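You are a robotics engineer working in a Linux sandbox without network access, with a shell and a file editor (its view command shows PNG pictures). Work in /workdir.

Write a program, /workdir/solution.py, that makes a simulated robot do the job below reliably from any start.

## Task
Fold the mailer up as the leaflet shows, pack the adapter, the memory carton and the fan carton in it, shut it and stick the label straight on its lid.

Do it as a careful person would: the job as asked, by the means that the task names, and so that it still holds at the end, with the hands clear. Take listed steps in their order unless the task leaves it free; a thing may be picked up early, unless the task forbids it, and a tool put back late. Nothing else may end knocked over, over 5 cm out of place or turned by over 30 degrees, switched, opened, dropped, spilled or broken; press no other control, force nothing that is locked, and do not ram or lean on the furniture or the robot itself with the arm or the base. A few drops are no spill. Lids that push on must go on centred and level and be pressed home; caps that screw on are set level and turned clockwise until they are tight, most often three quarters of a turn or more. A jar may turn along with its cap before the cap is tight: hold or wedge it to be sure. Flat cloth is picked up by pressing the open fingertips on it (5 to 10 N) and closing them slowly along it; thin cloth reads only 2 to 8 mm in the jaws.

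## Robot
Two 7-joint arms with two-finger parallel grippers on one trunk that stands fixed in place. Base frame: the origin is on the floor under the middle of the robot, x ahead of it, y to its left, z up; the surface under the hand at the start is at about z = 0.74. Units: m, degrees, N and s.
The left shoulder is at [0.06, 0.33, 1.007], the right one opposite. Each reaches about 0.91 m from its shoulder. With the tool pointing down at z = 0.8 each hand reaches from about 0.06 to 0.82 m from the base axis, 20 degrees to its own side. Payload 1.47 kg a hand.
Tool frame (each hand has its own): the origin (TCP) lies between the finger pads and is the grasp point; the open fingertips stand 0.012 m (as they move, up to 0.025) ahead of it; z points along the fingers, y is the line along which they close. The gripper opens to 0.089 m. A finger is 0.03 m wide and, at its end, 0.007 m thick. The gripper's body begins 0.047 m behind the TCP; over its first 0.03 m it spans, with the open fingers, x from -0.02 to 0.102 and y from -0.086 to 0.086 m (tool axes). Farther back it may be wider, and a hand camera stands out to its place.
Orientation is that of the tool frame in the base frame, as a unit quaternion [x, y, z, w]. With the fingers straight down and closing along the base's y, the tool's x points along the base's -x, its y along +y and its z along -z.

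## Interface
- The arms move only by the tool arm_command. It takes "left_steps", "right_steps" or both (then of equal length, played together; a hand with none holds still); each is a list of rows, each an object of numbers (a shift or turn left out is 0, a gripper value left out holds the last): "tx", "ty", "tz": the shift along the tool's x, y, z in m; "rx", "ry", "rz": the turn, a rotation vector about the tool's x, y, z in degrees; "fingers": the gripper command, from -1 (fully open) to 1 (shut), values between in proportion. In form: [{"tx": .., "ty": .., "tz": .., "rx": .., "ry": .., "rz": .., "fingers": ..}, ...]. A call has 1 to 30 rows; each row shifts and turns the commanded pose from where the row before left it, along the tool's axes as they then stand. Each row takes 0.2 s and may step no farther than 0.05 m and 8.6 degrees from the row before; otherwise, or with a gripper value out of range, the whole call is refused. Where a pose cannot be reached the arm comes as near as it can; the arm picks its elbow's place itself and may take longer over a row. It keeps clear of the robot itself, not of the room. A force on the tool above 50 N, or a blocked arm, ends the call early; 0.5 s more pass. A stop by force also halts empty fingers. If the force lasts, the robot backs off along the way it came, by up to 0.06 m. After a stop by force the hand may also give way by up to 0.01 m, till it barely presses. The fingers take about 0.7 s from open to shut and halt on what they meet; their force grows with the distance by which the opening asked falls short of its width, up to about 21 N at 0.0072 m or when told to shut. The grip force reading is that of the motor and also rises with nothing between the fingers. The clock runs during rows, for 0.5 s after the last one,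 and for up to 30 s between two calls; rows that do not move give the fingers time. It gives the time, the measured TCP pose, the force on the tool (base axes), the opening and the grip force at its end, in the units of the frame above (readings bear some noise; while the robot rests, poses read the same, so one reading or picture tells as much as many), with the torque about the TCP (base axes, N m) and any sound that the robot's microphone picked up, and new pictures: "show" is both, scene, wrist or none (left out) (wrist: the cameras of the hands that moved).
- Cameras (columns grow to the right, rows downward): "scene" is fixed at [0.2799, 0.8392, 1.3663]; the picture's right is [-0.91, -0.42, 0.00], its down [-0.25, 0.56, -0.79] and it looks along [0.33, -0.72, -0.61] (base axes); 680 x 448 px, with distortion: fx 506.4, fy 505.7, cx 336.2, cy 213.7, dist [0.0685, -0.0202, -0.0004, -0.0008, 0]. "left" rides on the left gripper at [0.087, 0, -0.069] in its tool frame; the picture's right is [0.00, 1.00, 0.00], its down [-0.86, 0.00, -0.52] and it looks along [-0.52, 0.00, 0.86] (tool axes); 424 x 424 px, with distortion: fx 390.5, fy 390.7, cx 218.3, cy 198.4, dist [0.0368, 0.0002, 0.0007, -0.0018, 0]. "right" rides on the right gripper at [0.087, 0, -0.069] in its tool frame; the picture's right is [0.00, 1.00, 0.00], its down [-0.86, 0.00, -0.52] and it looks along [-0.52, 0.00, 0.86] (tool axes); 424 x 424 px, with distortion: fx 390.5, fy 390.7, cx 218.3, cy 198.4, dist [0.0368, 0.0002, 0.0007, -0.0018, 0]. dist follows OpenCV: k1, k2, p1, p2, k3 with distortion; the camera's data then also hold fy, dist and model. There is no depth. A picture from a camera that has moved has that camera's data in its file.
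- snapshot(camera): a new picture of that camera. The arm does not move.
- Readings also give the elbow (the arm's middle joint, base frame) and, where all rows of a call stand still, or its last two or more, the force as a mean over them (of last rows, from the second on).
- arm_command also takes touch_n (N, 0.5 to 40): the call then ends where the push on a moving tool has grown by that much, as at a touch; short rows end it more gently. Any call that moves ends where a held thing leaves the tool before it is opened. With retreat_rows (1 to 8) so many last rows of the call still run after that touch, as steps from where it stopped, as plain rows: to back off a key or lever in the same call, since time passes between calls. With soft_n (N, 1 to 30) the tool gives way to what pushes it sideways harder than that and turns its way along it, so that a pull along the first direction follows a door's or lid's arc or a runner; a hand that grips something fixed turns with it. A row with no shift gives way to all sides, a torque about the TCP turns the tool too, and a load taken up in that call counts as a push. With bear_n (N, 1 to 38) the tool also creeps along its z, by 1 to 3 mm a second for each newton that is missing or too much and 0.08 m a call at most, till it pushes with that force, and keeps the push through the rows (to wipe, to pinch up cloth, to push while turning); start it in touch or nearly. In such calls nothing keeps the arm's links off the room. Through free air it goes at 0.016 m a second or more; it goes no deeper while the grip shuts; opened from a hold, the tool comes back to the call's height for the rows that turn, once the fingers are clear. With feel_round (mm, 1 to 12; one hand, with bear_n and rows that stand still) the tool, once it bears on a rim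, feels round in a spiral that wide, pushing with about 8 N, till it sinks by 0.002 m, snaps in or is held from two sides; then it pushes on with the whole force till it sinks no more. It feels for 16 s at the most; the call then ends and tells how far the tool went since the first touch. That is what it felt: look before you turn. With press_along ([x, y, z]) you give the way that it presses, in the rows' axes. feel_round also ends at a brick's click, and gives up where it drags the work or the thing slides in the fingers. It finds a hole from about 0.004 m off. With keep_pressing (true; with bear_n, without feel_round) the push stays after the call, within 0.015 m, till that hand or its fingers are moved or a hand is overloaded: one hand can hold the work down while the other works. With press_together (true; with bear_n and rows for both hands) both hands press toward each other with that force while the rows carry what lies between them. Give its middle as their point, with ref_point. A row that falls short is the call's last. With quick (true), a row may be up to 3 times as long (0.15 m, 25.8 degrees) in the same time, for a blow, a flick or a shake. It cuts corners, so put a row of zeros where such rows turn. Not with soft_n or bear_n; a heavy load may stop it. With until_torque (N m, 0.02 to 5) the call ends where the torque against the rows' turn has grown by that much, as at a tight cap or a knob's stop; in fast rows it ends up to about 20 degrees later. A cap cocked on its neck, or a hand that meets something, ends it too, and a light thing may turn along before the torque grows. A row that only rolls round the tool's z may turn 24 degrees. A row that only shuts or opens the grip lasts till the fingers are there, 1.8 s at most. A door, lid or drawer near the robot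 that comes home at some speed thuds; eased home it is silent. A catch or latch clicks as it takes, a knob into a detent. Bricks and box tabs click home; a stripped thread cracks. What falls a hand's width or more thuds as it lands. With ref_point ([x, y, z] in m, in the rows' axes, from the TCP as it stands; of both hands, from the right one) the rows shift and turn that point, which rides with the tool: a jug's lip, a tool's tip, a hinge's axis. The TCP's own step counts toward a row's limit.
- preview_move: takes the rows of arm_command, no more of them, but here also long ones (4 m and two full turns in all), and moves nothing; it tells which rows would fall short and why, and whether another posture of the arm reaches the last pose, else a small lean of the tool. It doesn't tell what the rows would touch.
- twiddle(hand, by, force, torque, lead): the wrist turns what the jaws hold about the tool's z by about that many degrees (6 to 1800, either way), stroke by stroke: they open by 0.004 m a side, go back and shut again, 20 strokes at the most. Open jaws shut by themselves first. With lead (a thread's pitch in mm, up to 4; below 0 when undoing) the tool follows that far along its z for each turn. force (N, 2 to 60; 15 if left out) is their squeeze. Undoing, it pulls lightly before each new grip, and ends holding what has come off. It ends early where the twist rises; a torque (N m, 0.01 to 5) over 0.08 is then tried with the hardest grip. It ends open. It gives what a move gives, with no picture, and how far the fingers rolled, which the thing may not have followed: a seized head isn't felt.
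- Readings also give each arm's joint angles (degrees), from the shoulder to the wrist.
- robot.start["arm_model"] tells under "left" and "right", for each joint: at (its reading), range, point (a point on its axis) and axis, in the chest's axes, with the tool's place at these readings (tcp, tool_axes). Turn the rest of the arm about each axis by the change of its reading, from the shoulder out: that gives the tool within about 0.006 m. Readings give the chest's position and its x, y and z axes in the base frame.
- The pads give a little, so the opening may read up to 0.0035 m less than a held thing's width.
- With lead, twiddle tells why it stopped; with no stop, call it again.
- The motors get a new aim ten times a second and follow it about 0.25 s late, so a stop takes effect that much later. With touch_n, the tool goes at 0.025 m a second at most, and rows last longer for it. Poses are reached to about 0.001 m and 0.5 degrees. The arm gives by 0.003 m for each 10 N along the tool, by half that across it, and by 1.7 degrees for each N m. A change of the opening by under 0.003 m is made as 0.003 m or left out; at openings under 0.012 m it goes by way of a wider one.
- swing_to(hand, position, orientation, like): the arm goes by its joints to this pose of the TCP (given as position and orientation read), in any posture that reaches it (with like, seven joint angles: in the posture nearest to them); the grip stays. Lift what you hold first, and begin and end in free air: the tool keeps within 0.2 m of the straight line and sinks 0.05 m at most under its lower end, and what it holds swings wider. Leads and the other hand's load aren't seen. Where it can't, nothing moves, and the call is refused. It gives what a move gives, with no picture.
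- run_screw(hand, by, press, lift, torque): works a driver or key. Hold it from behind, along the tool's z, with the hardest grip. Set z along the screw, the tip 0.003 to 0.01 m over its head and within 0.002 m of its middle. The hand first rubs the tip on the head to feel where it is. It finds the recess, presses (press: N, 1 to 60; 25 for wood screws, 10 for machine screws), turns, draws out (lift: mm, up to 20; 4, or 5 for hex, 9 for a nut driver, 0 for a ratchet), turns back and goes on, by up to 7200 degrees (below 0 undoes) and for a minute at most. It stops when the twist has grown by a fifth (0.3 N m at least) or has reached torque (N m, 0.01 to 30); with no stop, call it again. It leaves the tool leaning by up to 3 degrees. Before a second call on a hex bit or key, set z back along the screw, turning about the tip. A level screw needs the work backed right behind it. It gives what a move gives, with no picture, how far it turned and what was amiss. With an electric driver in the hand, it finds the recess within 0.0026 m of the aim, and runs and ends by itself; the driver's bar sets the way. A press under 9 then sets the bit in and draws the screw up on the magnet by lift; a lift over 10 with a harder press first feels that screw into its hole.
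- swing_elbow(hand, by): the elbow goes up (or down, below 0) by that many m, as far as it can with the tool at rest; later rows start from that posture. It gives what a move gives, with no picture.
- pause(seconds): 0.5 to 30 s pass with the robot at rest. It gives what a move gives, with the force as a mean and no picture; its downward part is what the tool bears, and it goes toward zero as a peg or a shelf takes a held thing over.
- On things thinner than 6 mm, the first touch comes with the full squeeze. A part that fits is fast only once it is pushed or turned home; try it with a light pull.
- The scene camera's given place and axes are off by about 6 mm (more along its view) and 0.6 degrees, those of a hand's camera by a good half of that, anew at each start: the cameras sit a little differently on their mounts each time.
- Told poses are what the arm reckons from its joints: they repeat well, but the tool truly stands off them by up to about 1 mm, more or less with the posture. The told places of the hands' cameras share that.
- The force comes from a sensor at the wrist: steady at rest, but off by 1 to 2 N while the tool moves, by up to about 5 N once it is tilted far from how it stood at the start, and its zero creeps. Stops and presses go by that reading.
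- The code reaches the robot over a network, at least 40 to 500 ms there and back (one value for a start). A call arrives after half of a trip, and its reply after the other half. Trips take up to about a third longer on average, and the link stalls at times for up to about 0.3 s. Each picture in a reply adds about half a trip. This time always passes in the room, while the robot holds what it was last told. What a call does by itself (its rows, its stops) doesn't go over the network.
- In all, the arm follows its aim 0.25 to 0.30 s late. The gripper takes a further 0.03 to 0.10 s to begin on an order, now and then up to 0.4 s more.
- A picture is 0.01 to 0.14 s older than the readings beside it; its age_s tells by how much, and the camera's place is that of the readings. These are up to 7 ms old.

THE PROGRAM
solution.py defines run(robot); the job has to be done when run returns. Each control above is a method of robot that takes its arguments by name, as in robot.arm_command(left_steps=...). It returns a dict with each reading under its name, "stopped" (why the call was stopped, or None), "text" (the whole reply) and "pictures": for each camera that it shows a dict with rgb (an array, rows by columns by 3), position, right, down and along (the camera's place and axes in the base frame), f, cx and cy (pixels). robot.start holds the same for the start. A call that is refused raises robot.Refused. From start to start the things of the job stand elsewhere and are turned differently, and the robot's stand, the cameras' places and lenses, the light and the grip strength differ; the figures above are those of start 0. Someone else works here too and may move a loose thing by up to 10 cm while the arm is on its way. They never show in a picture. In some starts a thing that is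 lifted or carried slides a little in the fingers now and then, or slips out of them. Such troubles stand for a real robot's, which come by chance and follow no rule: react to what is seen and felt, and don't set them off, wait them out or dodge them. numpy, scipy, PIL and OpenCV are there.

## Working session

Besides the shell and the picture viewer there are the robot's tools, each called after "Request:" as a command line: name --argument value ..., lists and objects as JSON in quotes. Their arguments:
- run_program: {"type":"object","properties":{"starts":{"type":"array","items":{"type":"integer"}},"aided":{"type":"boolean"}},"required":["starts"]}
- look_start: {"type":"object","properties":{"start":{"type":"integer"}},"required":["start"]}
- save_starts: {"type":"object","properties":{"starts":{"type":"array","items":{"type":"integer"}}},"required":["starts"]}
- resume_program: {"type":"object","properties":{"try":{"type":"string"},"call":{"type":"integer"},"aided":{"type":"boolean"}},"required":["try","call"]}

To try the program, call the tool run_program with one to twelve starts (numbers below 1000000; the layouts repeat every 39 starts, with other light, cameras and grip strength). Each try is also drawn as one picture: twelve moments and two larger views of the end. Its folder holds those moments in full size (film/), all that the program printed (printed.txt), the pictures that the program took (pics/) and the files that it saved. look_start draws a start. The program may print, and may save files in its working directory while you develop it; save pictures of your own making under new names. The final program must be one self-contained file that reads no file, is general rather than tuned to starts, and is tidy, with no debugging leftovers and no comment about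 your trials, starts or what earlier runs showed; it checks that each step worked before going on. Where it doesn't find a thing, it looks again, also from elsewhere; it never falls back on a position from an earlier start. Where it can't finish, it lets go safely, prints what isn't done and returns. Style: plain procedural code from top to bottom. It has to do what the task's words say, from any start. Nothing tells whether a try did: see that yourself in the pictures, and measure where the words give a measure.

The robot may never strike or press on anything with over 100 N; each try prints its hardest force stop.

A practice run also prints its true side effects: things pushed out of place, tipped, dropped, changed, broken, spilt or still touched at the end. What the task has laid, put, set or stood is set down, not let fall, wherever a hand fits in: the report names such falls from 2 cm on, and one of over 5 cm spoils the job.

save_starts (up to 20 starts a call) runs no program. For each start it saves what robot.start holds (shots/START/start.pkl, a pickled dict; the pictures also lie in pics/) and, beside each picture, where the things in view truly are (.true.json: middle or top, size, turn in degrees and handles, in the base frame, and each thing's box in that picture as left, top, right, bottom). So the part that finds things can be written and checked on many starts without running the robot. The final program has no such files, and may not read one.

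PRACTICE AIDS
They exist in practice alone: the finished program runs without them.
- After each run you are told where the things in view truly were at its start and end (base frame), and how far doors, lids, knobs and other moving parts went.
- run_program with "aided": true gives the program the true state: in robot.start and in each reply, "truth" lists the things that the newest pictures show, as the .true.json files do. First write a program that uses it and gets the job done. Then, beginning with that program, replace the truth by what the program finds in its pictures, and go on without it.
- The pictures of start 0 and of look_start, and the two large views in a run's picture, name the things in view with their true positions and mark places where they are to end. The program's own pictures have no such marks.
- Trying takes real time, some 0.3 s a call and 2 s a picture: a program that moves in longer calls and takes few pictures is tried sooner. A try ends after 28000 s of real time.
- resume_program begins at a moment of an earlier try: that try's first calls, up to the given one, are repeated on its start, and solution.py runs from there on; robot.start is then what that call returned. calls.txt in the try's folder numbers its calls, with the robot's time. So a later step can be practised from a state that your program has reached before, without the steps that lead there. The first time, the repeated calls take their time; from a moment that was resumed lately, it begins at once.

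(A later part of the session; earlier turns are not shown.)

```bash
cd /workdir && cat src/c_fold.py src/d_pack.py
```

```text
FRONT, BACK = vec(0, -59, 1.5), vec(0, 59, 1.5)
FEEDER, TRAY = rectangle(-59, 59, -46, 96), rectangle(-56, 56, -48, 48)

# The room that card and hands need at each stage, as boxes: left, right, front, back and height above the bench.
ROOM_FLAT = [(-235, 235, -60, 60, 0), (-150, 150, -120, 230, 0), (-80, 80, 0, 295, 0)]
ROOM_LEFT = [(-235, 230, -60, 60, 0), (-165, 150, -90, 125, 0), (0, 240, -75, 100, 35), (-140, 140, 0, 210, 60)]
ROOM_RIGHT = [(-110, 245, -60, 60, 0), (0, 285, -110, 155, 35), (0, 200, 0, 195, 50), (0, 385, -100, 15, 45)]
ROOM_SWEEP = [(0, 200, 180, 280, 50)]
ROOM_BOX = [(-130, 150, -100, 90, 0)]


def fore(angle):
    """Direction of a panel that is hinged at its back and raised by this angle."""
    return vec(0, -cos(angle), sin(angle))


def aft(angle):
    """Direction of a panel that is hinged at its front and raised by this angle."""
    return vec(0, cos(angle), sin(angle))


def crowding(poses, room):
    """For each pose of the mailer, a cost that grows as the tray or the feeder comes into this room round it."""
    feet = np.vstack([placed(pose, at_heights(along_outline(FEEDER if name == 'label' else TRAY, 25), 0))
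                      for name, pose in state['things'].items() if name not in state['packed']])
    room, costs = np.array(room), []
    low_enough = room[:, 4] < feet[:, 2:] - BENCH[0][2]
    for origin, axes in poses:
        points = ((feet - origin) @ axes)[:, None, :2]
        overlap = np.minimum(points - room[:, [0, 2]], room[:, [1, 3]] - points).min(2)[low_enough].max()
        costs.append(max(0, (overlap + 20) / 5) ** 2)
    return costs


def choose_station(depths, best, room):
    """A pose for the mailer left of the feeder, near the best place, at one of these depths from the edge and with this room clear."""
    feeder = (state['things']['label'][0] - state['edge'][0]) @ state['edge'][1][:, 0]
    poses = [(placed(state['edge'], vec(feeder - gap, depth + abs(turn) * (depth > 85), 0)), state['edge'][1] @ rot(Z, turn))
             for gap in range(70, 600, 10) for depth in depths for turn in range(-21, 22, 3)]
    off = (np.array([(*origin[:2], yaw_of(axes)) for origin, axes in poses]) - (*best, -90)) / (50, 130, 7)
    return poses[np.argmin(crowding(poses, room) + (off ** 2).sum(1))]


def pin(s, t, R, opening, push):
    """Holds the mailer down at t with the fingertips."""
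    t = t + R[:, 2] * shortening(opening)
    enter(s, [(t - 70 * R[:, 2], R), (t, R)], opening)
    confirm(-s)
    press(s, t, push, opening > 50)


def drag_blank():
    """Slides the flat blank under two fingertips to the bench's edge."""
    goal = choose_station(range(55, 74, 6), (430, 0), ROOM_FLAT)
    for _ in range(6):
        locate()
        t, R = to_work(*goal)
        if abs(t[0]) < 15 and -14 < t[1] < 6 and abs(yaw_of(R)) < 5:
            return
        s = 1 if state['frame'][0][1] < 0 else -1
        pin(s, vec(0, 20, 3), ori(-Z, Y), 86, 10)
        held, turn = aim(s), 1.1 * yaw_of(R) + np.clip(yaw_of(R), -2, 2)
        halfway = t / 2 + np.clip(6 * abs(turn) - np.linalg.norm(t), 0, 50) * Y  # the blank turns only while it slides
        moves = [(halfway, rot(Z, turn / 2)), (t + 8 * unit(t - halfway), rot(Z, turn))]
        path(s, [(placed(move, held[0]), move[1] @ held[1]) for move in moves], step=10, turn=2.5, bear_n=10)
        state['aim'][s], state['frame'] = measured(s), goal
        withdraw(s)
        park(s)
    raise Trouble('the blank does not slide to the edge')


def pinch(s):
    if not 1.5 < grip(s, 0) < 6:
        raise Trouble('the fingers missed the card')


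def crease_way(s, lean, goal):
    side = vec(45 * s, 0, 0)

    def tool(angle):
        return ori(-fore(angle) + lean * s * X, -s * X)

    def under(angle):
        edge = side + BACK + 180.5 * fore(angle)
        return edge - fore(55) * (12 + angle / 3 + shortening(50)) + 25 * fore(145), tool(55)

    def pinched(base, wall):
        return side + BACK + 118 * fore(base) + 30 * fore(wall), tool(wall)

    lift = [shifted(under(-0.5), by) for by in ([0, -20, 120], [0, -20, 0], 0)] + [under(a) for a in span(0, 46, 3)] + [pinched(55, 55)]
    over = [pinched(a, a) for a in span(55, 95, 5)]
    down = [pinched(a, max(a, 70)) for a in span(95, 0, 5)]
    fold = down + [pinched(0, a) for a in np.r_[span(70, 130, 5), span(130, 69, 7)]]
    t, R = to_work(placed(goal, fold[-1][0]), goal[1] @ fold[-1][1])
    return lift, over, fold, [(t, R), (t - 70 * R[:, 2], R)]


def crease_walls():
    """Lifts the base by the overhanging front wall to crease the back wall, then folds the front wall."""
    if state['angles'].get('front', 0) > 45:
        return
    drag_blank()
    goal = choose_station(range(90, 150, 10), (490, 0), ROOM_LEFT)
    s, lean, _ = easiest([(s, lean, goal) for lean in (0, 0.25) for s in HAND], crease_way, 0.3)
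    lift, over, fold, inward = crease_way(s, lean, goal)
    pin(-s, vec(-20 * s, 90, 8), ori(vec(0.75 * s, -0.27, -1), Y), 0, 25)
    enter(s, lift + over + fold + inward, 50)
    path(s, lift, step=20)
    pinch(s)
    path(s, over)
    withdraw(-s)
    park(-s)
    path(s, fold)
    carry(s, goal)
    grip(s, 40)
    withdraw(s)
    park(s)
    state['angles'].update(front=66, back=36)
    check_creases({'front': 45, 'back': 20})


def pressing_back(s, angle, r=54):
    R = leaning(s, np.interp(r, [54, 180], [12, 45]), np.interp(r, [54, 180], [0, 20]) - np.interp(angle, [125, 150], [0, 22]), Y)
    return 30 * s * X + BACK + r * aft(angle) + 1.5 * aft(angle - 90) + 16 * R[:, 0], R


def overbend_way(s, rest):
    def lifting(angle):
        return 60 * s * X + BACK + 206 * aft(angle), leaning(s, 50, 35, aft(35))

    sweep = [shifted(lifting(rest - 18), by) for by in ([90 * s, 0, 130], [50 * s, 0, 25], 0)] + [lifting(a) for a in span(rest - 18, 116, 4)]
    return sweep, [pressing_back(s, 124, r) for r in span(190, 54, 10)]


def overbend_back():
    """Sweeps the lid forward from behind, then presses the back wall well over, so that it stays upright."""
    rest = state['angles']['back']
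    s = min(HAND, key=lambda s: posture_for(s, sum(overbend_way(s, rest), []))[0] + (s > 0) * crowding([state['frame']], ROOM_SWEEP)[0])
    sweep, slide = overbend_way(s, rest)
    pin(-s, vec(-205 * s, 0, 3), ori(-Z, -s * X), 70, 16)
    enter(s, sweep + slide + [pressing_back(s, 170)], 0)
    path(s, sweep)
    path(s, slide)
    for deep in (166, 171, 175):
        path(s, [pressing_back(s, a) for a in (135, 150, deep)], step=6)
        pause(2)
    path(s, [pressing_back(s, a) for a in (150, 135, 120)] + [(vec(60 * s, 85, 75), leaning(s, 40, 0, Y))], step=12)
    go(s, vec(220 * s, 100, 200))
    park(s)
    withdraw(-s)
    park(-s)
    state['angles'].update({'front': 60, 'back': 88, ('back ear', -1): -34, ('back ear', 1): -34})
    check_creases({'front': 35, 'back': 88, ('back ear', -1): -70, ('back ear', 1): -70})


def leaning(s, out, near, camera):
    """Tool axes with the wrist tipped out to its own side and toward the robot by these angles."""
    return ori(rot(X, near) @ vec(-s * sin(out), 0, -cos(out)), camera)


def standoff(n, R):
    """How far from the middle of a panel with normal n the shut fingertips stand when they touch it."""
    a, b, c = n @ R
    return 1.5 + 16 * abs(a) + max(6.5 * abs(b), 12.5 * abs(b) + 10 * c)


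def front_way(s, low, first):
    def at(angle):
        return vec(43 * s, 0, 0) + FRONT + low * fore(angle), ori(-fore(angle) - 0.55 * s * X, s * X)

    t, R = at(first)
    return [(hover(s), R)], [(t - 70 * R[:, 2], R), (t, R)], [at(a) for a in span(first, 90, 4)]


def hold_front(s, low):
    """Pinches the front wall this far from its crease and stands it upright."""
    _, down, up = front_way(*easiest([(s, low, min(90, state['angles']['front'] + more)) for more in (4, 9, 14)], front_way, 1.5))
    enter(s, down + up, 44)
    confirm(-s)
    path(s, down)
    pinch(s)
    path(s, up)


def let_go(s):
    grip(s, 30)
    withdraw(s)
    park(s)


def ear_way(s, end, top=160):
    """Poses that turn an ear in till it is nearly flat to its wall, and poses that let it spring back; end is 1 at the back."""
    def at(angle):
        out = np.interp(angle, [60, 160], [30, 15]) if end > 0 else 20
        near = np.interp(angle, [5, 45, 70], [0, 20, 30]) if end > 0 else 0
        R = leaning(s, out, near, s * X)
        along, n = vec(s * cos(angle), -end * sin(angle), 0), vec(s * sin(angle), end * cos(angle), 0)
        return vec(90 * s, 60 * end, 21) + np.interp(angle, [0, 60], [41, 36]) * along + standoff(n, R) * n, R

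    t, R = at(0)
    t = t + ([-8 * s, 57, 0] if end > 0 else -14 * Y)
    sweep = [(t + [30 * s, 0, 170], R), (t, R)] + [at(a) for a in np.r_[0, span(0, top, 6)]]
    return sweep, [at(a) for a in span(top, 70, 10)] + [shifted(at(70), [20 * s, -20 * (end > 0), 110])]


def fold_ears(s):
    """Turns both ears of a side in. On the first side it then pushes the back wall upright again by its lid."""
    R = leaning(s, 25, 10, s * X)
    behind = [(vec(s * x, y, z), R) for x, y, z in ((180, 0, 130), (180, 135, 130), (120, 135, 125), (120, 90, 125)) if s < 0]
    enter(s, sum(ear_way(s, 1) + ear_way(s, -1), []) + behind, 0)
    for end, ear in ((1, ('back ear', s)), (-1, ('front ear', s))):
        if state['angles'].get(ear, 0) < 75:
            sweep, back = ear_way(s, end)
            path(s, sweep[:2])
            if path(s, sweep[2:], touch_n=20):
                raise Trouble('an ear has caught on the fingers')
            pause(3)
            path(s, back[:-1])
            path(s, back[-1:])
            state['angles'][ear] = 90
    if behind:
        path(s, behind)
        go(s, vec(120 * s, 76, 125), step=3)
        go(s, vec(120 * s, 100, 125), step=8)
        go(s, vec(180 * s, 100, 200))
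    park(s)


def carry(s, goal):
    """Slides the mailer, which this hand holds, to a new place; the other hand keeps its distance."""
    (t, R), idle = aim(s), aim(-s)
    go(s, t + 2 * Z)
    state['frame'] = goal
    if s * aim(-s)[0][0] > s * idle[0][0]:
        go(-s, *idle)
    path(s, [(t + 2 * Z, R), (t, R)], step=12, turn=3)
    go(-s, *idle)


def roll_side(s, pivot, first):
    """Raises a side wall, rolls the inner wall over the ears and squeezes it home. The other hand holds the mailer."""
    def flat(x, z):
        return vec(s * x, 0, z)

    def turned(angle):
        return flat(cos(angle), sin(angle))

    hinge, row_y, tipped = flat(93.2, 1.5), -20 * Y, 13

    def raising(angle):
        R, n = leaning(s, np.interp(angle, [50, 90], [48, 35]), 22, Y), turned(max(angle, 40) - 90)
        return row_y + hinge + 137 * turned(angle) - 24 * turned(max(angle, 40)) + standoff(n, R) * n, R

    def rolling(angle):
        R, n = leaning(s, np.interp(angle, [0, 60], [35, 0]), 22, Y), turned(angle)
        point = row_y + flat(93.2, 64.6) + 6.8 * turned(90 + angle / 2) + np.interp(angle, [85, 155], [41, 55]) * turned(90 + angle)
        if angle <= 50:
            return point + standoff(n, R) * n, R, 0
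        leading = point + (1.5 + 16 * abs(n @ R[:, 0]) + 3.25 * abs(n[0])) * n
        opening = (91.5 + np.interp(angle, [90, 130], [14, 0]) - s * leading[0]) * min(1, (angle - 50) / 30)
        leading[2] = max(leading[2], 19)
        return leading + flat(opening / 2 + 3.25, 0) + shortening(opening) * R[:, 2], R, opening

    held = aim(-s)
    start, R = raising(first)
    beside = vec(243 * s, *start[1:])
    lead_in = [(beside + 130 * Z, R), (beside + 9 * Z, R), (start + flat(20, 0), R), (start, R)]
    up = [raising(a) for a in span(first, 90, 4)]
    over = [rolling(a) for a in span(0, 180, 5)]
    enter(s, lead_in + up + over, 0)
    go(s, *lead_in[1])
    go(-s, *hinged(held, flat(-pivot, 0), Y, -s * tipped), turn=3)
    path(s, lead_in[2:], step=15)
    go(-s, *held, turn=3)
    if np.linalg.norm(tip(-s) - held[0]) > 4:
        raise Trouble('the side wall has caught on the fingers')
    path(s, up)
    path(s, over, step=5)
    for _ in range(5):
        if 4 < grip(s, 0) < 11:
            DBG['cf'].append('w%.1f' % width(s))  #D
            break
        grip(s, 22)
    else:
        raise Trouble('the tabs do not go into their slots')
    grip(s, 30)
    go(s, row_y + flat(88, 88))
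    grip(s, 0)
    go(s, row_y + flat(88, 60), touch_n=14)
    park(s)


def fold_side(s):
    """Folds the ears of one side in and locks the side wall over them, while the other hand holds the front wall."""
    hold_front(-s, 33)
    if state['angles'].get(('outer', s), 0) < 78:
        carry(-s, choose_station(range(90, 200, 10), (490, -50 * s), ROOM_LEFT if s < 0 else ROOM_RIGHT))
        confirm(s, front=90, back=92)
        fold_ears(s)
        roll_side(s, *((227, 31) if s < 0 else (95, 21)))
        state['angles'].update({name: 90 for name in ('front', 'back', ('outer', s), ('top', s), ('inner', s))}, lid=0)
    if s > 0:
        carry(-s, choose_station(range(90, 200, 10), (500, 20), ROOM_BOX))
    let_go(-s)
    check_creases({('outer', s): 78, ('top', s): 45, 'lid': -20})


ITEMS = {'adapter': (88, 44, 24), 'memory carton': (78, 40, 17), 'fan carton': (54, 54, 18)}
FLOOR, BITE, FARTHEST = 3, 12, 735


def distance_out(pose):
    return np.linalg.norm(pose[0][:2] - [60, 330])


def spin(t, camera):
    """How far a camera direction is turned from the left arm's own; the wrist cannot pass 180 degrees."""
    r = radial(-1, t)
    return np.degrees(np.arctan2(np.cross(r, camera)[2], r @ camera))


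def upright(t, turn):
    """The left hand pointing down at t, tipped outward only as far as the arm's length demands."""
    r = radial(-1, t)
    tipped = np.interp(distance_out(to_base(t, np.eye(3))), [695, FARTHEST], [0, 7])
    return t, rot(np.cross(r, Z), tipped) @ ori(-Z, rot(Z, turn) @ r)


def rake(name, pose):
    """Hooks two fingertips behind an item that lies too far out and draws it toward the robot."""
    centre, axes = to_work(*pose)
    out = max(np.r_[axes.T[:2], -axes.T[:2]], key=lambda axis: axis @ radial(-1, centre))
    R = ori(unit(radial(-1, centre) + out) * sin(47) - Z * cos(47), Z)
    deeper = np.interp(distance_out(pose), [825, 845], [5, 0])
    t = centre + (abs(out @ axes) @ ITEMS[name] / 2 + 18 + deeper) * out + (3 - deeper) * Z
    pull = -(distance_out(pose) - 685) * out
    enter(-1, [(t - 8 * out + 25 * Z, R), (t, R), (t + pull, R)], 34, above(drawn_in(-1, t, 680)))
    path(-1, [(t + 10 * Z, R), (t, R)], touch_n=4)
    go(-1, aim(-1)[0] + pull, step=5)
    go(-1, aim(-1)[0] + 10 * out + 200 * Z)


def in_box(name):
    """The pose of an item's top, or None if the item is not in the box."""
    pics = look(-1, [vec(-70, -25, 410), vec(30, -25, 410)], vec(0, -20, 0))
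    guesses = [search_thing(name, unclaimed(pics[1], name), state['frame'][0] + (FLOOR + ITEMS[name][2] + z) * Z, 70) for z in (0, 20)]
    score, pose = max((fit_thing(name, pics, pose) for _, pose in guesses), key=lambda fit: fit[0])
    report_thing(name, score, pose, pics[1], 1)  #D
    if score < MATCH or (abs(to_work(*pose)[0]) > (70, 45, 55)).any():
        return None
    state['things'][name] = pose
    return pose


def bring_way(t, camera, inside):
    """Poses down to an item at t and from there into the box."""
    level, first, last = ori(-Z, -Y), spin(t, camera), spin(inside, -Y)
    last = np.clip(last + 360 * np.sign(first) * (abs(last) > 165), -140, 140)
    aside, front = vec(min(t[0], -250), t[1], 60), vec(-230, -20, 60)
    across = [upright(t * [1, 1, 0] + 60 * Z, first), upright(aside, (2 * first + last) / 3),
              upright((aside + front) / 2, (first + 2 * last) / 3), upright(front, last),
              upright(front + [20, 0, 38], last), (vec(inside[0], -10, 98), level)]
    if (abs(t[:2]) < (85, 58)).all():
        across = [upright(t * [1, 1, 0] + 60 * Z, first)]
    return [upright(t + z * Z, first) for z in (100, 28, 0)], across + [(vec(inside[0], 0, min(86, across[-1][0][2])), level)], [(inside, level)]


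def grip_height(name, x, top):
    """Height of the fingertips on an item; near the box's side walls the fingers reach less deep."""
    wide = ITEMS[name][1]
    return max(top - BITE, (22 - 0.55 * max(0, 66 - abs(x) - wide / 2)) * (abs(x) < 85)) - shortening(wide)


def bring(name, pose, set_at):
    """Picks an item up and sets it down in the box."""
    _, wide, high = ITEMS[name]
    centre, axes = to_work(*pose)
    t, inside = vec(*centre[:2], grip_height(name, *centre[::2])), vec(set_at, 0, grip_height(name, set_at, FLOOR + high))
    down, across, into = min((bring_way(t, rot(Z, turn) @ axes[:, 0], inside) for turn in range(0, 360, 90 if name == 'fan carton' and centre[2] < 22 else 180)),
                             key=lambda way: posture_for(-1, sum(way, []))[0] + 50 * (abs(t[0]) < 190) * way[0][0][1][1, 0])
    enter(-1, down + across + into, wide + 18, above(drawn_in(-1, t)))
    confirm(1)
    score, now = fit_thing(name, [picture(-1)], pose)
    if score < 0.93: log('pre %.2f' % score, now[0] - pose[0])  #D
    if score < MATCH or np.linalg.norm(now[0] - pose[0]) > 5:
        raise Trouble(f'the {name} has moved')
    go(-1, *down[1])
    if go(-1, *down[2], touch_n=8) or abs(grip(-1, wide - 4) - wide) > 2.5:
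        raise Trouble(f'the fingers did not get round the {name}')
    state['lifted'].add(name)
    path(-1, across, laden=True)
    go(-1, inside, touch_n=5, laden=True)
    if tip(-1)[2] > inside[2] + 2: log('set', tip(-1), inside, '%.1f' % width(-1), state['reply']['left_grasp_force'])  #D
    grip(-1, wide + 6)
    go(-1, inside * [1, 1, 0] + 55 * Z, step=15)


def slide_left(name, start, end):
    """Pushes an item along the box's floor with the shut fingers."""
    half = ITEMS[name][1] / 2
    grip(-1, 0)
    path(-1, [(vec(start + half + 16, 0, z), aim(-1)[1]) for z in (55, np.interp(start + half + 16, [45, 62], [9, 15]))], step=15)
    path(-1, [(vec(end + half + x, 0, z), aim(-1)[1]) for x, z in ((12.5, 9), (20, 12))], step=5)


def corners(name):
    long, wide, _ = vec(*ITEMS[name]) / 2
    return placed(to_work(*state['things'][name]), at_heights(rectangle(-long, long, -wide, wide), 0))


def within_reach(name):
    """Finds an item on the bench, and draws it nearer or moves the box away from it where the hand could not take it."""
    for _ in range(4):
        pose = find_thing(name)
        if distance_out(pose) > FARTHEST:
            rake(name, pose)
        elif (abs(to_work(*pose)[0][:2]) < (175, 135)).all():
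            hold_front(1, 43)
            carry(1, choose_station(range(90, 200, 10), state['frame'][0][:2], ROOM_BOX))
            let_go(1)
            locate()
        else:
            return pose
    raise Trouble(f'the {name} is out of reach')


def pack_next():
    """Packs the next item to the right of those that are in; if the adapter lies out of reach behind the others, it comes last."""
    edge = max([-72] + [corners(name)[:, 0].max() for name in state['packed']])
    if 'order' not in state:
        state['order'] = list(ITEMS)[::-1 if distance_out(state['things']['adapter']) > FARTHEST else 1]
    name, last = state['order'][len(state['packed'])], len(state['packed']) == 2
    half = ITEMS[name][1] / 2
    set_at = min(edge + half + (0.5 if last else np.interp(edge, [-28, -15], [22, 12])), 79 - half)
    pose = name in state['lifted'] and in_box(name)
    if not pose or abs(corners(name)[:, 0]).max() < 62 and abs(to_work(*pose)[1][0, 0]) < 0.4:
        bring(name, pose or within_reach(name), set_at)
        if not last and set_at + half < 52:
            slide_left(name, set_at, edge + half)
        path(-1, [(aim(-1)[0] * [1, 1, 0] + 80 * Z, aim(-1)[1]), (vec(0, -25, 130), aim(-1)[1])])
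        go(-1, *upright(vec(-120, -60, 260), np.clip(spin(vec(0, 0, 0), -Y), -120, 120)), step=45)
        locate()
        if not in_box(name):
            raise Trouble(f'the {name} is not in the box')
        if corners(name)[:, 1].min() < -53:
            raise Trouble(f'the {name} lies in the way of the flap')
    state['packed'].append(name)
```

```bash
cd /workdir && cat src/e_lid.py src/f_label.py; ./mk r1.py; cp -r src src_bak5
```

```text
LID = vec(0, 59, 64.3)


def ahead(angle):
    """Direction of a panel that has tipped forward from upright by this angle."""
    return fore(90 - angle)


def bend_flap(s, rest, top=130):
    """Pinches the end of the tuck flap and rolls it well over."""
    way = [(LID + 114.7 * Z + 42 * ahead(a) + 64 * s * X, ori(-s * X, -ahead(a))) for a in np.r_[rest, span(rest, top, 6)]]
    t, R = way[0]
    enter(s, [(t + 70 * s * X, R)] + way, 50)
    go(s, t)
    pinch(s)
    path(s, way)
    pause(3)
    path(s, way[:-11:-1])
    grip(s, 24)
    go(s, aim(s)[0] + 100 * s * X)
    park(s)


def bend_wing(s, top=166):
    """Pushes a wing round with one finger and squeezes it toward the lid, which the other finger backs."""
    R = leaning(s, 70, 0, Z)

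    def at(angle):
        along, n = vec(s * cos(angle), -sin(angle), 0), vec(s * sin(angle), cos(angle), 0)
        pad = vec(82 * s, 59, 126) + 36 * along + (1.5 + 16 * abs(n @ R[:, 0])) * n + np.interp(angle, [0, 45, 90], [12.5, 7, 0]) * Y
        opening = max(0, np.interp(angle, [60, 100], [66, 60.5]) - pad[1])
        return pad + opening / 2 * Y + shortening(opening) * R[:, 2], R, opening

    t = at(0)[0] + 25 * Y
    way = [(t + [70 * s, 0, 50], R), (t, R)] + [at(a) for a in np.r_[0, span(0, top, 5)]]
    enter(s, way, 0)
    path(s, way)
    pause(3)
    path(s, [at(a) for a in span(top, 75, 10)])
    go(s, aim(s)[0] + [70 * s, 0, 30])
    park(s)


def bend_lid(s):
    """Bends a wing of the upright lid inward, with the left one the flap too."""
    hold_front(-s, 43)
    if state['angles'].get('flap', 0) < 55:
        bend_flap(s, state['angles'].get('flap', 0))
        state['angles']['flap'] = 74
    bend_wing(s)
    state['angles']['wing', s] = 92
    let_go(-s)
    check_creases({'lid': -20, 'flap': 55, ('wing', s): 75})


def shut_way(s, camera):
    reach = 26

    def at(lid, tilt, opening):
        R = ori(ahead(180 + tilt), camera * s * X)
        rear = (25 - 5 * camera) * s * X + LID + (114.7 - reach) * ahead(lid) + 1.5 * ahead(lid - 90)
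        return rear + opening / 2 * ahead(90 + tilt) + shortening(opening) * R[:, 2], R, opening

    def pinching(lid, flap):
        return at(lid, lid + flap / 2 - 90, 2 * reach * cos(flap / 2) + 3 * sin(flap / 2) - 1)

    tipping = [shifted(at(0, 0, 88), [0, 12, z]) for z in (90, 10)] + [at(a, 0, 88) for a in span(0, 50, 4)] + [at(50, 0, 68)]
    tucking = [pinching(a, np.interp(a, [66, 76], [118, 108])) for a in span(50, 76, 3)]
    pressing = [at(77, 33, 44), at(80, 15, 50)] + [at(a, 0, 56) for a in span(80, 89, 3)]
    return tipping + [pinching(50, a) for a in span(80, 118, 4)], tucking, pressing


def shut_lid():
    """Straddles the lid's front fold, pinches the flap in behind the front wall and presses the lid home."""
    s, camera = easiest([(s, camera) for s in HAND for camera in (1, -1)], shut_way)
    tipping, tucking, pressing = shut_way(s, camera)
    pin(-s, vec(-94 * s, -39, 67), leaning(-s, 22, 0, -s * X), 14, 18)
    enter(s, tipping + tucking + pressing, 88)
    path(s, tipping)
    withdraw(-s, 90)
    park(-s)
    path(s, tucking)
    path(s, pressing, touch_n=20)
    go(s, aim(s)[0] - 10 * Z, touch_n=12)
    pause(2)
    go(s, aim(s)[0] + 50 * Z, step=10)
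    park(s)
    state['angles'].update(lid=90, flap=90)
    check_creases({'lid': 76})


LABEL_AT = vec(20, 0, 66)


def corner_pinch(corner, slant, camera):
    """The pose, from the middle of the flat label, of fingers that hold one of its front corners."""
    return vec(corner * (38 - slant / 10), -31 - 14 * abs(sin(slant)), 0), ori(rot(Z, corner * slant) @ Y, camera * X)


def peel_way(hold):
    """Poses, in the label's frame, that lead to the hold, and poses that peel the label off from its side."""
    def at(angle):
        return shifted(hinged(hold, -15 * Y, X, -angle), 75 * Z)

    side = np.sign(hold[0][0])
    lead_in = [shifted(at(20), by) for by in ([0, -30, 110], [0, -30, 3], [0, 0, -2])]
    peeled = hinged(at(3), vec(17 * side, 0, 75), Y, -12 * side)
    return lead_in, [at(20), at(12), at(3)] + [shifted(peeled, z * Z) for z in (0, 5, 10)], [shifted(at(25), 120 * Z)]


def lay_way(hold):
    """Poses that set the label's far edge on the lid and lower the rest, and poses that lead away."""
    R = rot(X, -25) @ hold[1]
    way = [(LABEL_AT + hinged(hold, 45 * Y, X, -a)[0], R) for a in span(60, 9, 4)]
    return [shifted(way[0], 60 * Z)] + way, [shifted(way[-1], by - 40 * R[:, 2]) for by in (5 * Z, vec(110, 0, 150))]


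def choose_pinch(label):
    """The hold with which the right hand peels and lays the label most easily and keeps clear of the box."""
    def cost(corner, slant, camera):
        hold = corner_pinch(corner, slant, camera)
        way = [(placed(label, t), label[1] @ R) for t, R in sum(peel_way(hold), [])]
        arm = placed(way[5], np.array([(55, 0, -110)] + [(0, 0, -z) for z in range(60, 340, 20)]))
        gap = np.linalg.norm(np.maximum(0, abs(arm[:, :2]) - [96, 61]), axis=1).min()
        return posture_for(1, way + sum(lay_way(hold), []))[0] + max(corner * slant / 20, -corner * slant / 8) + max(0, (80 - gap) / 8) ** 2

    how = min(((corner, slant, camera) for corner in (1, -1) for slant in (0, -25, 25, 50) for camera in (1, -1)), key=lambda how: cost(*how))
    log('hold', how, '%.1f' % cost(*how))  #D
    return corner_pinch(*how)


def peel_label():
    """Takes the label off its feeder with the right hand. Returns the hold."""
    label = to_work(*shifted(find_thing('label'), -75 * Z))
    hold = choose_pinch(label)
    lead_in, peel, lift = ([(placed(label, t), label[1] @ R) for t, R in way] for way in peel_way(hold))
    enter(1, lead_in + peel + lift + sum(lay_way(hold), []), 24, lead_in[0][0] + 60 * Z)
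    path(1, lead_in, step=20)
    grip(1, 0)
    path(1, peel[:2], step=3, turn=4)
    for pose in peel[2:]:  # the glue lets go slowly
        go(1, *pose, step=3, turn=4)
        pause(1)
    log('peeled', tip(1) - aim(1)[0], '%.1f' % width(1))  #D
    if np.linalg.norm(tip(1) - aim(1)[0]) > 3 or width(1) < 0.15:
        raise Trouble('the label does not come off its feeder')
    path(1, lift, laden=True)
    return hold


def dab(s, x, y):
    """Presses on one spot of the label."""
    go(s, LABEL_AT + [x, y, 12], step=15)
    if not go(s, LABEL_AT + [x, y, -14], touch_n=5):
        raise Trouble('the fingers felt no lid under the label')
    go(s, aim(s)[0] + 14 * Z)


def lay_label():
    """Lays the label's far edge on the lid, and holds it there with the left hand while the right one draws away from the glue."""
    if 'label' in state['lifted']:
        return
    go(-1, vec(-330, 30, HIGH_UP), step=45)
    way, away = lay_way(peel_label())
    try:
        confirm(-1)
    except Trouble:
        locate(hands=[-1])
    go(1, *way[0], step=20, laden=True)
    path(1, way, step=8)
    state['lifted'].add('label')
    t, R = LABEL_AT + 27 * Y, leaning(-1, 22, -8, Y)
    enter(-1, [(t - 70 * R[:, 2], R), (t, R)], 0, vec(-200, 60, HIGH_UP))
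    dab(-1, -20, 30)
    dab(-1, 30, 30)
    press(-1, t, 11)
    go(1, aim(1)[0] + [0, 2, 5], opening=12)
    go(1, *away[0], step=2)
    withdraw(-1)
    park(-1)
    go(1, *away[1])


def smooth_label():
    """Presses the label down all over and checks that it lies straight."""
    R = leaning(1, 22, -8, Y)
    enter(1, [(LABEL_AT - 70 * R[:, 2], R), (LABEL_AT, R)], 0)
    for y in (30, 0, -30):
        for x in (-5, -25, -47, 15, 37):
            dab(1, x, y)
    park(1)
    check_creases({'lid': 76})
    pic, = look(1, [LABEL_AT + [0, -20, 300]], LABEL_AT)
    truth('end', 1, ('right',))  #D
    score, pose = fit_thing('stuck label', [pic], search_thing('stuck label', pic, placed(state['frame'], LABEL_AT), 40)[1])
    report_thing('label', score, pose, pic, 1)  #D
    park(1)
    if score < MATCH or abs((yaw_of(to_work(*pose)[1]) + 90) % 180 - 90) > 5:
        raise Trouble('the label does not lie straight on the lid')
```

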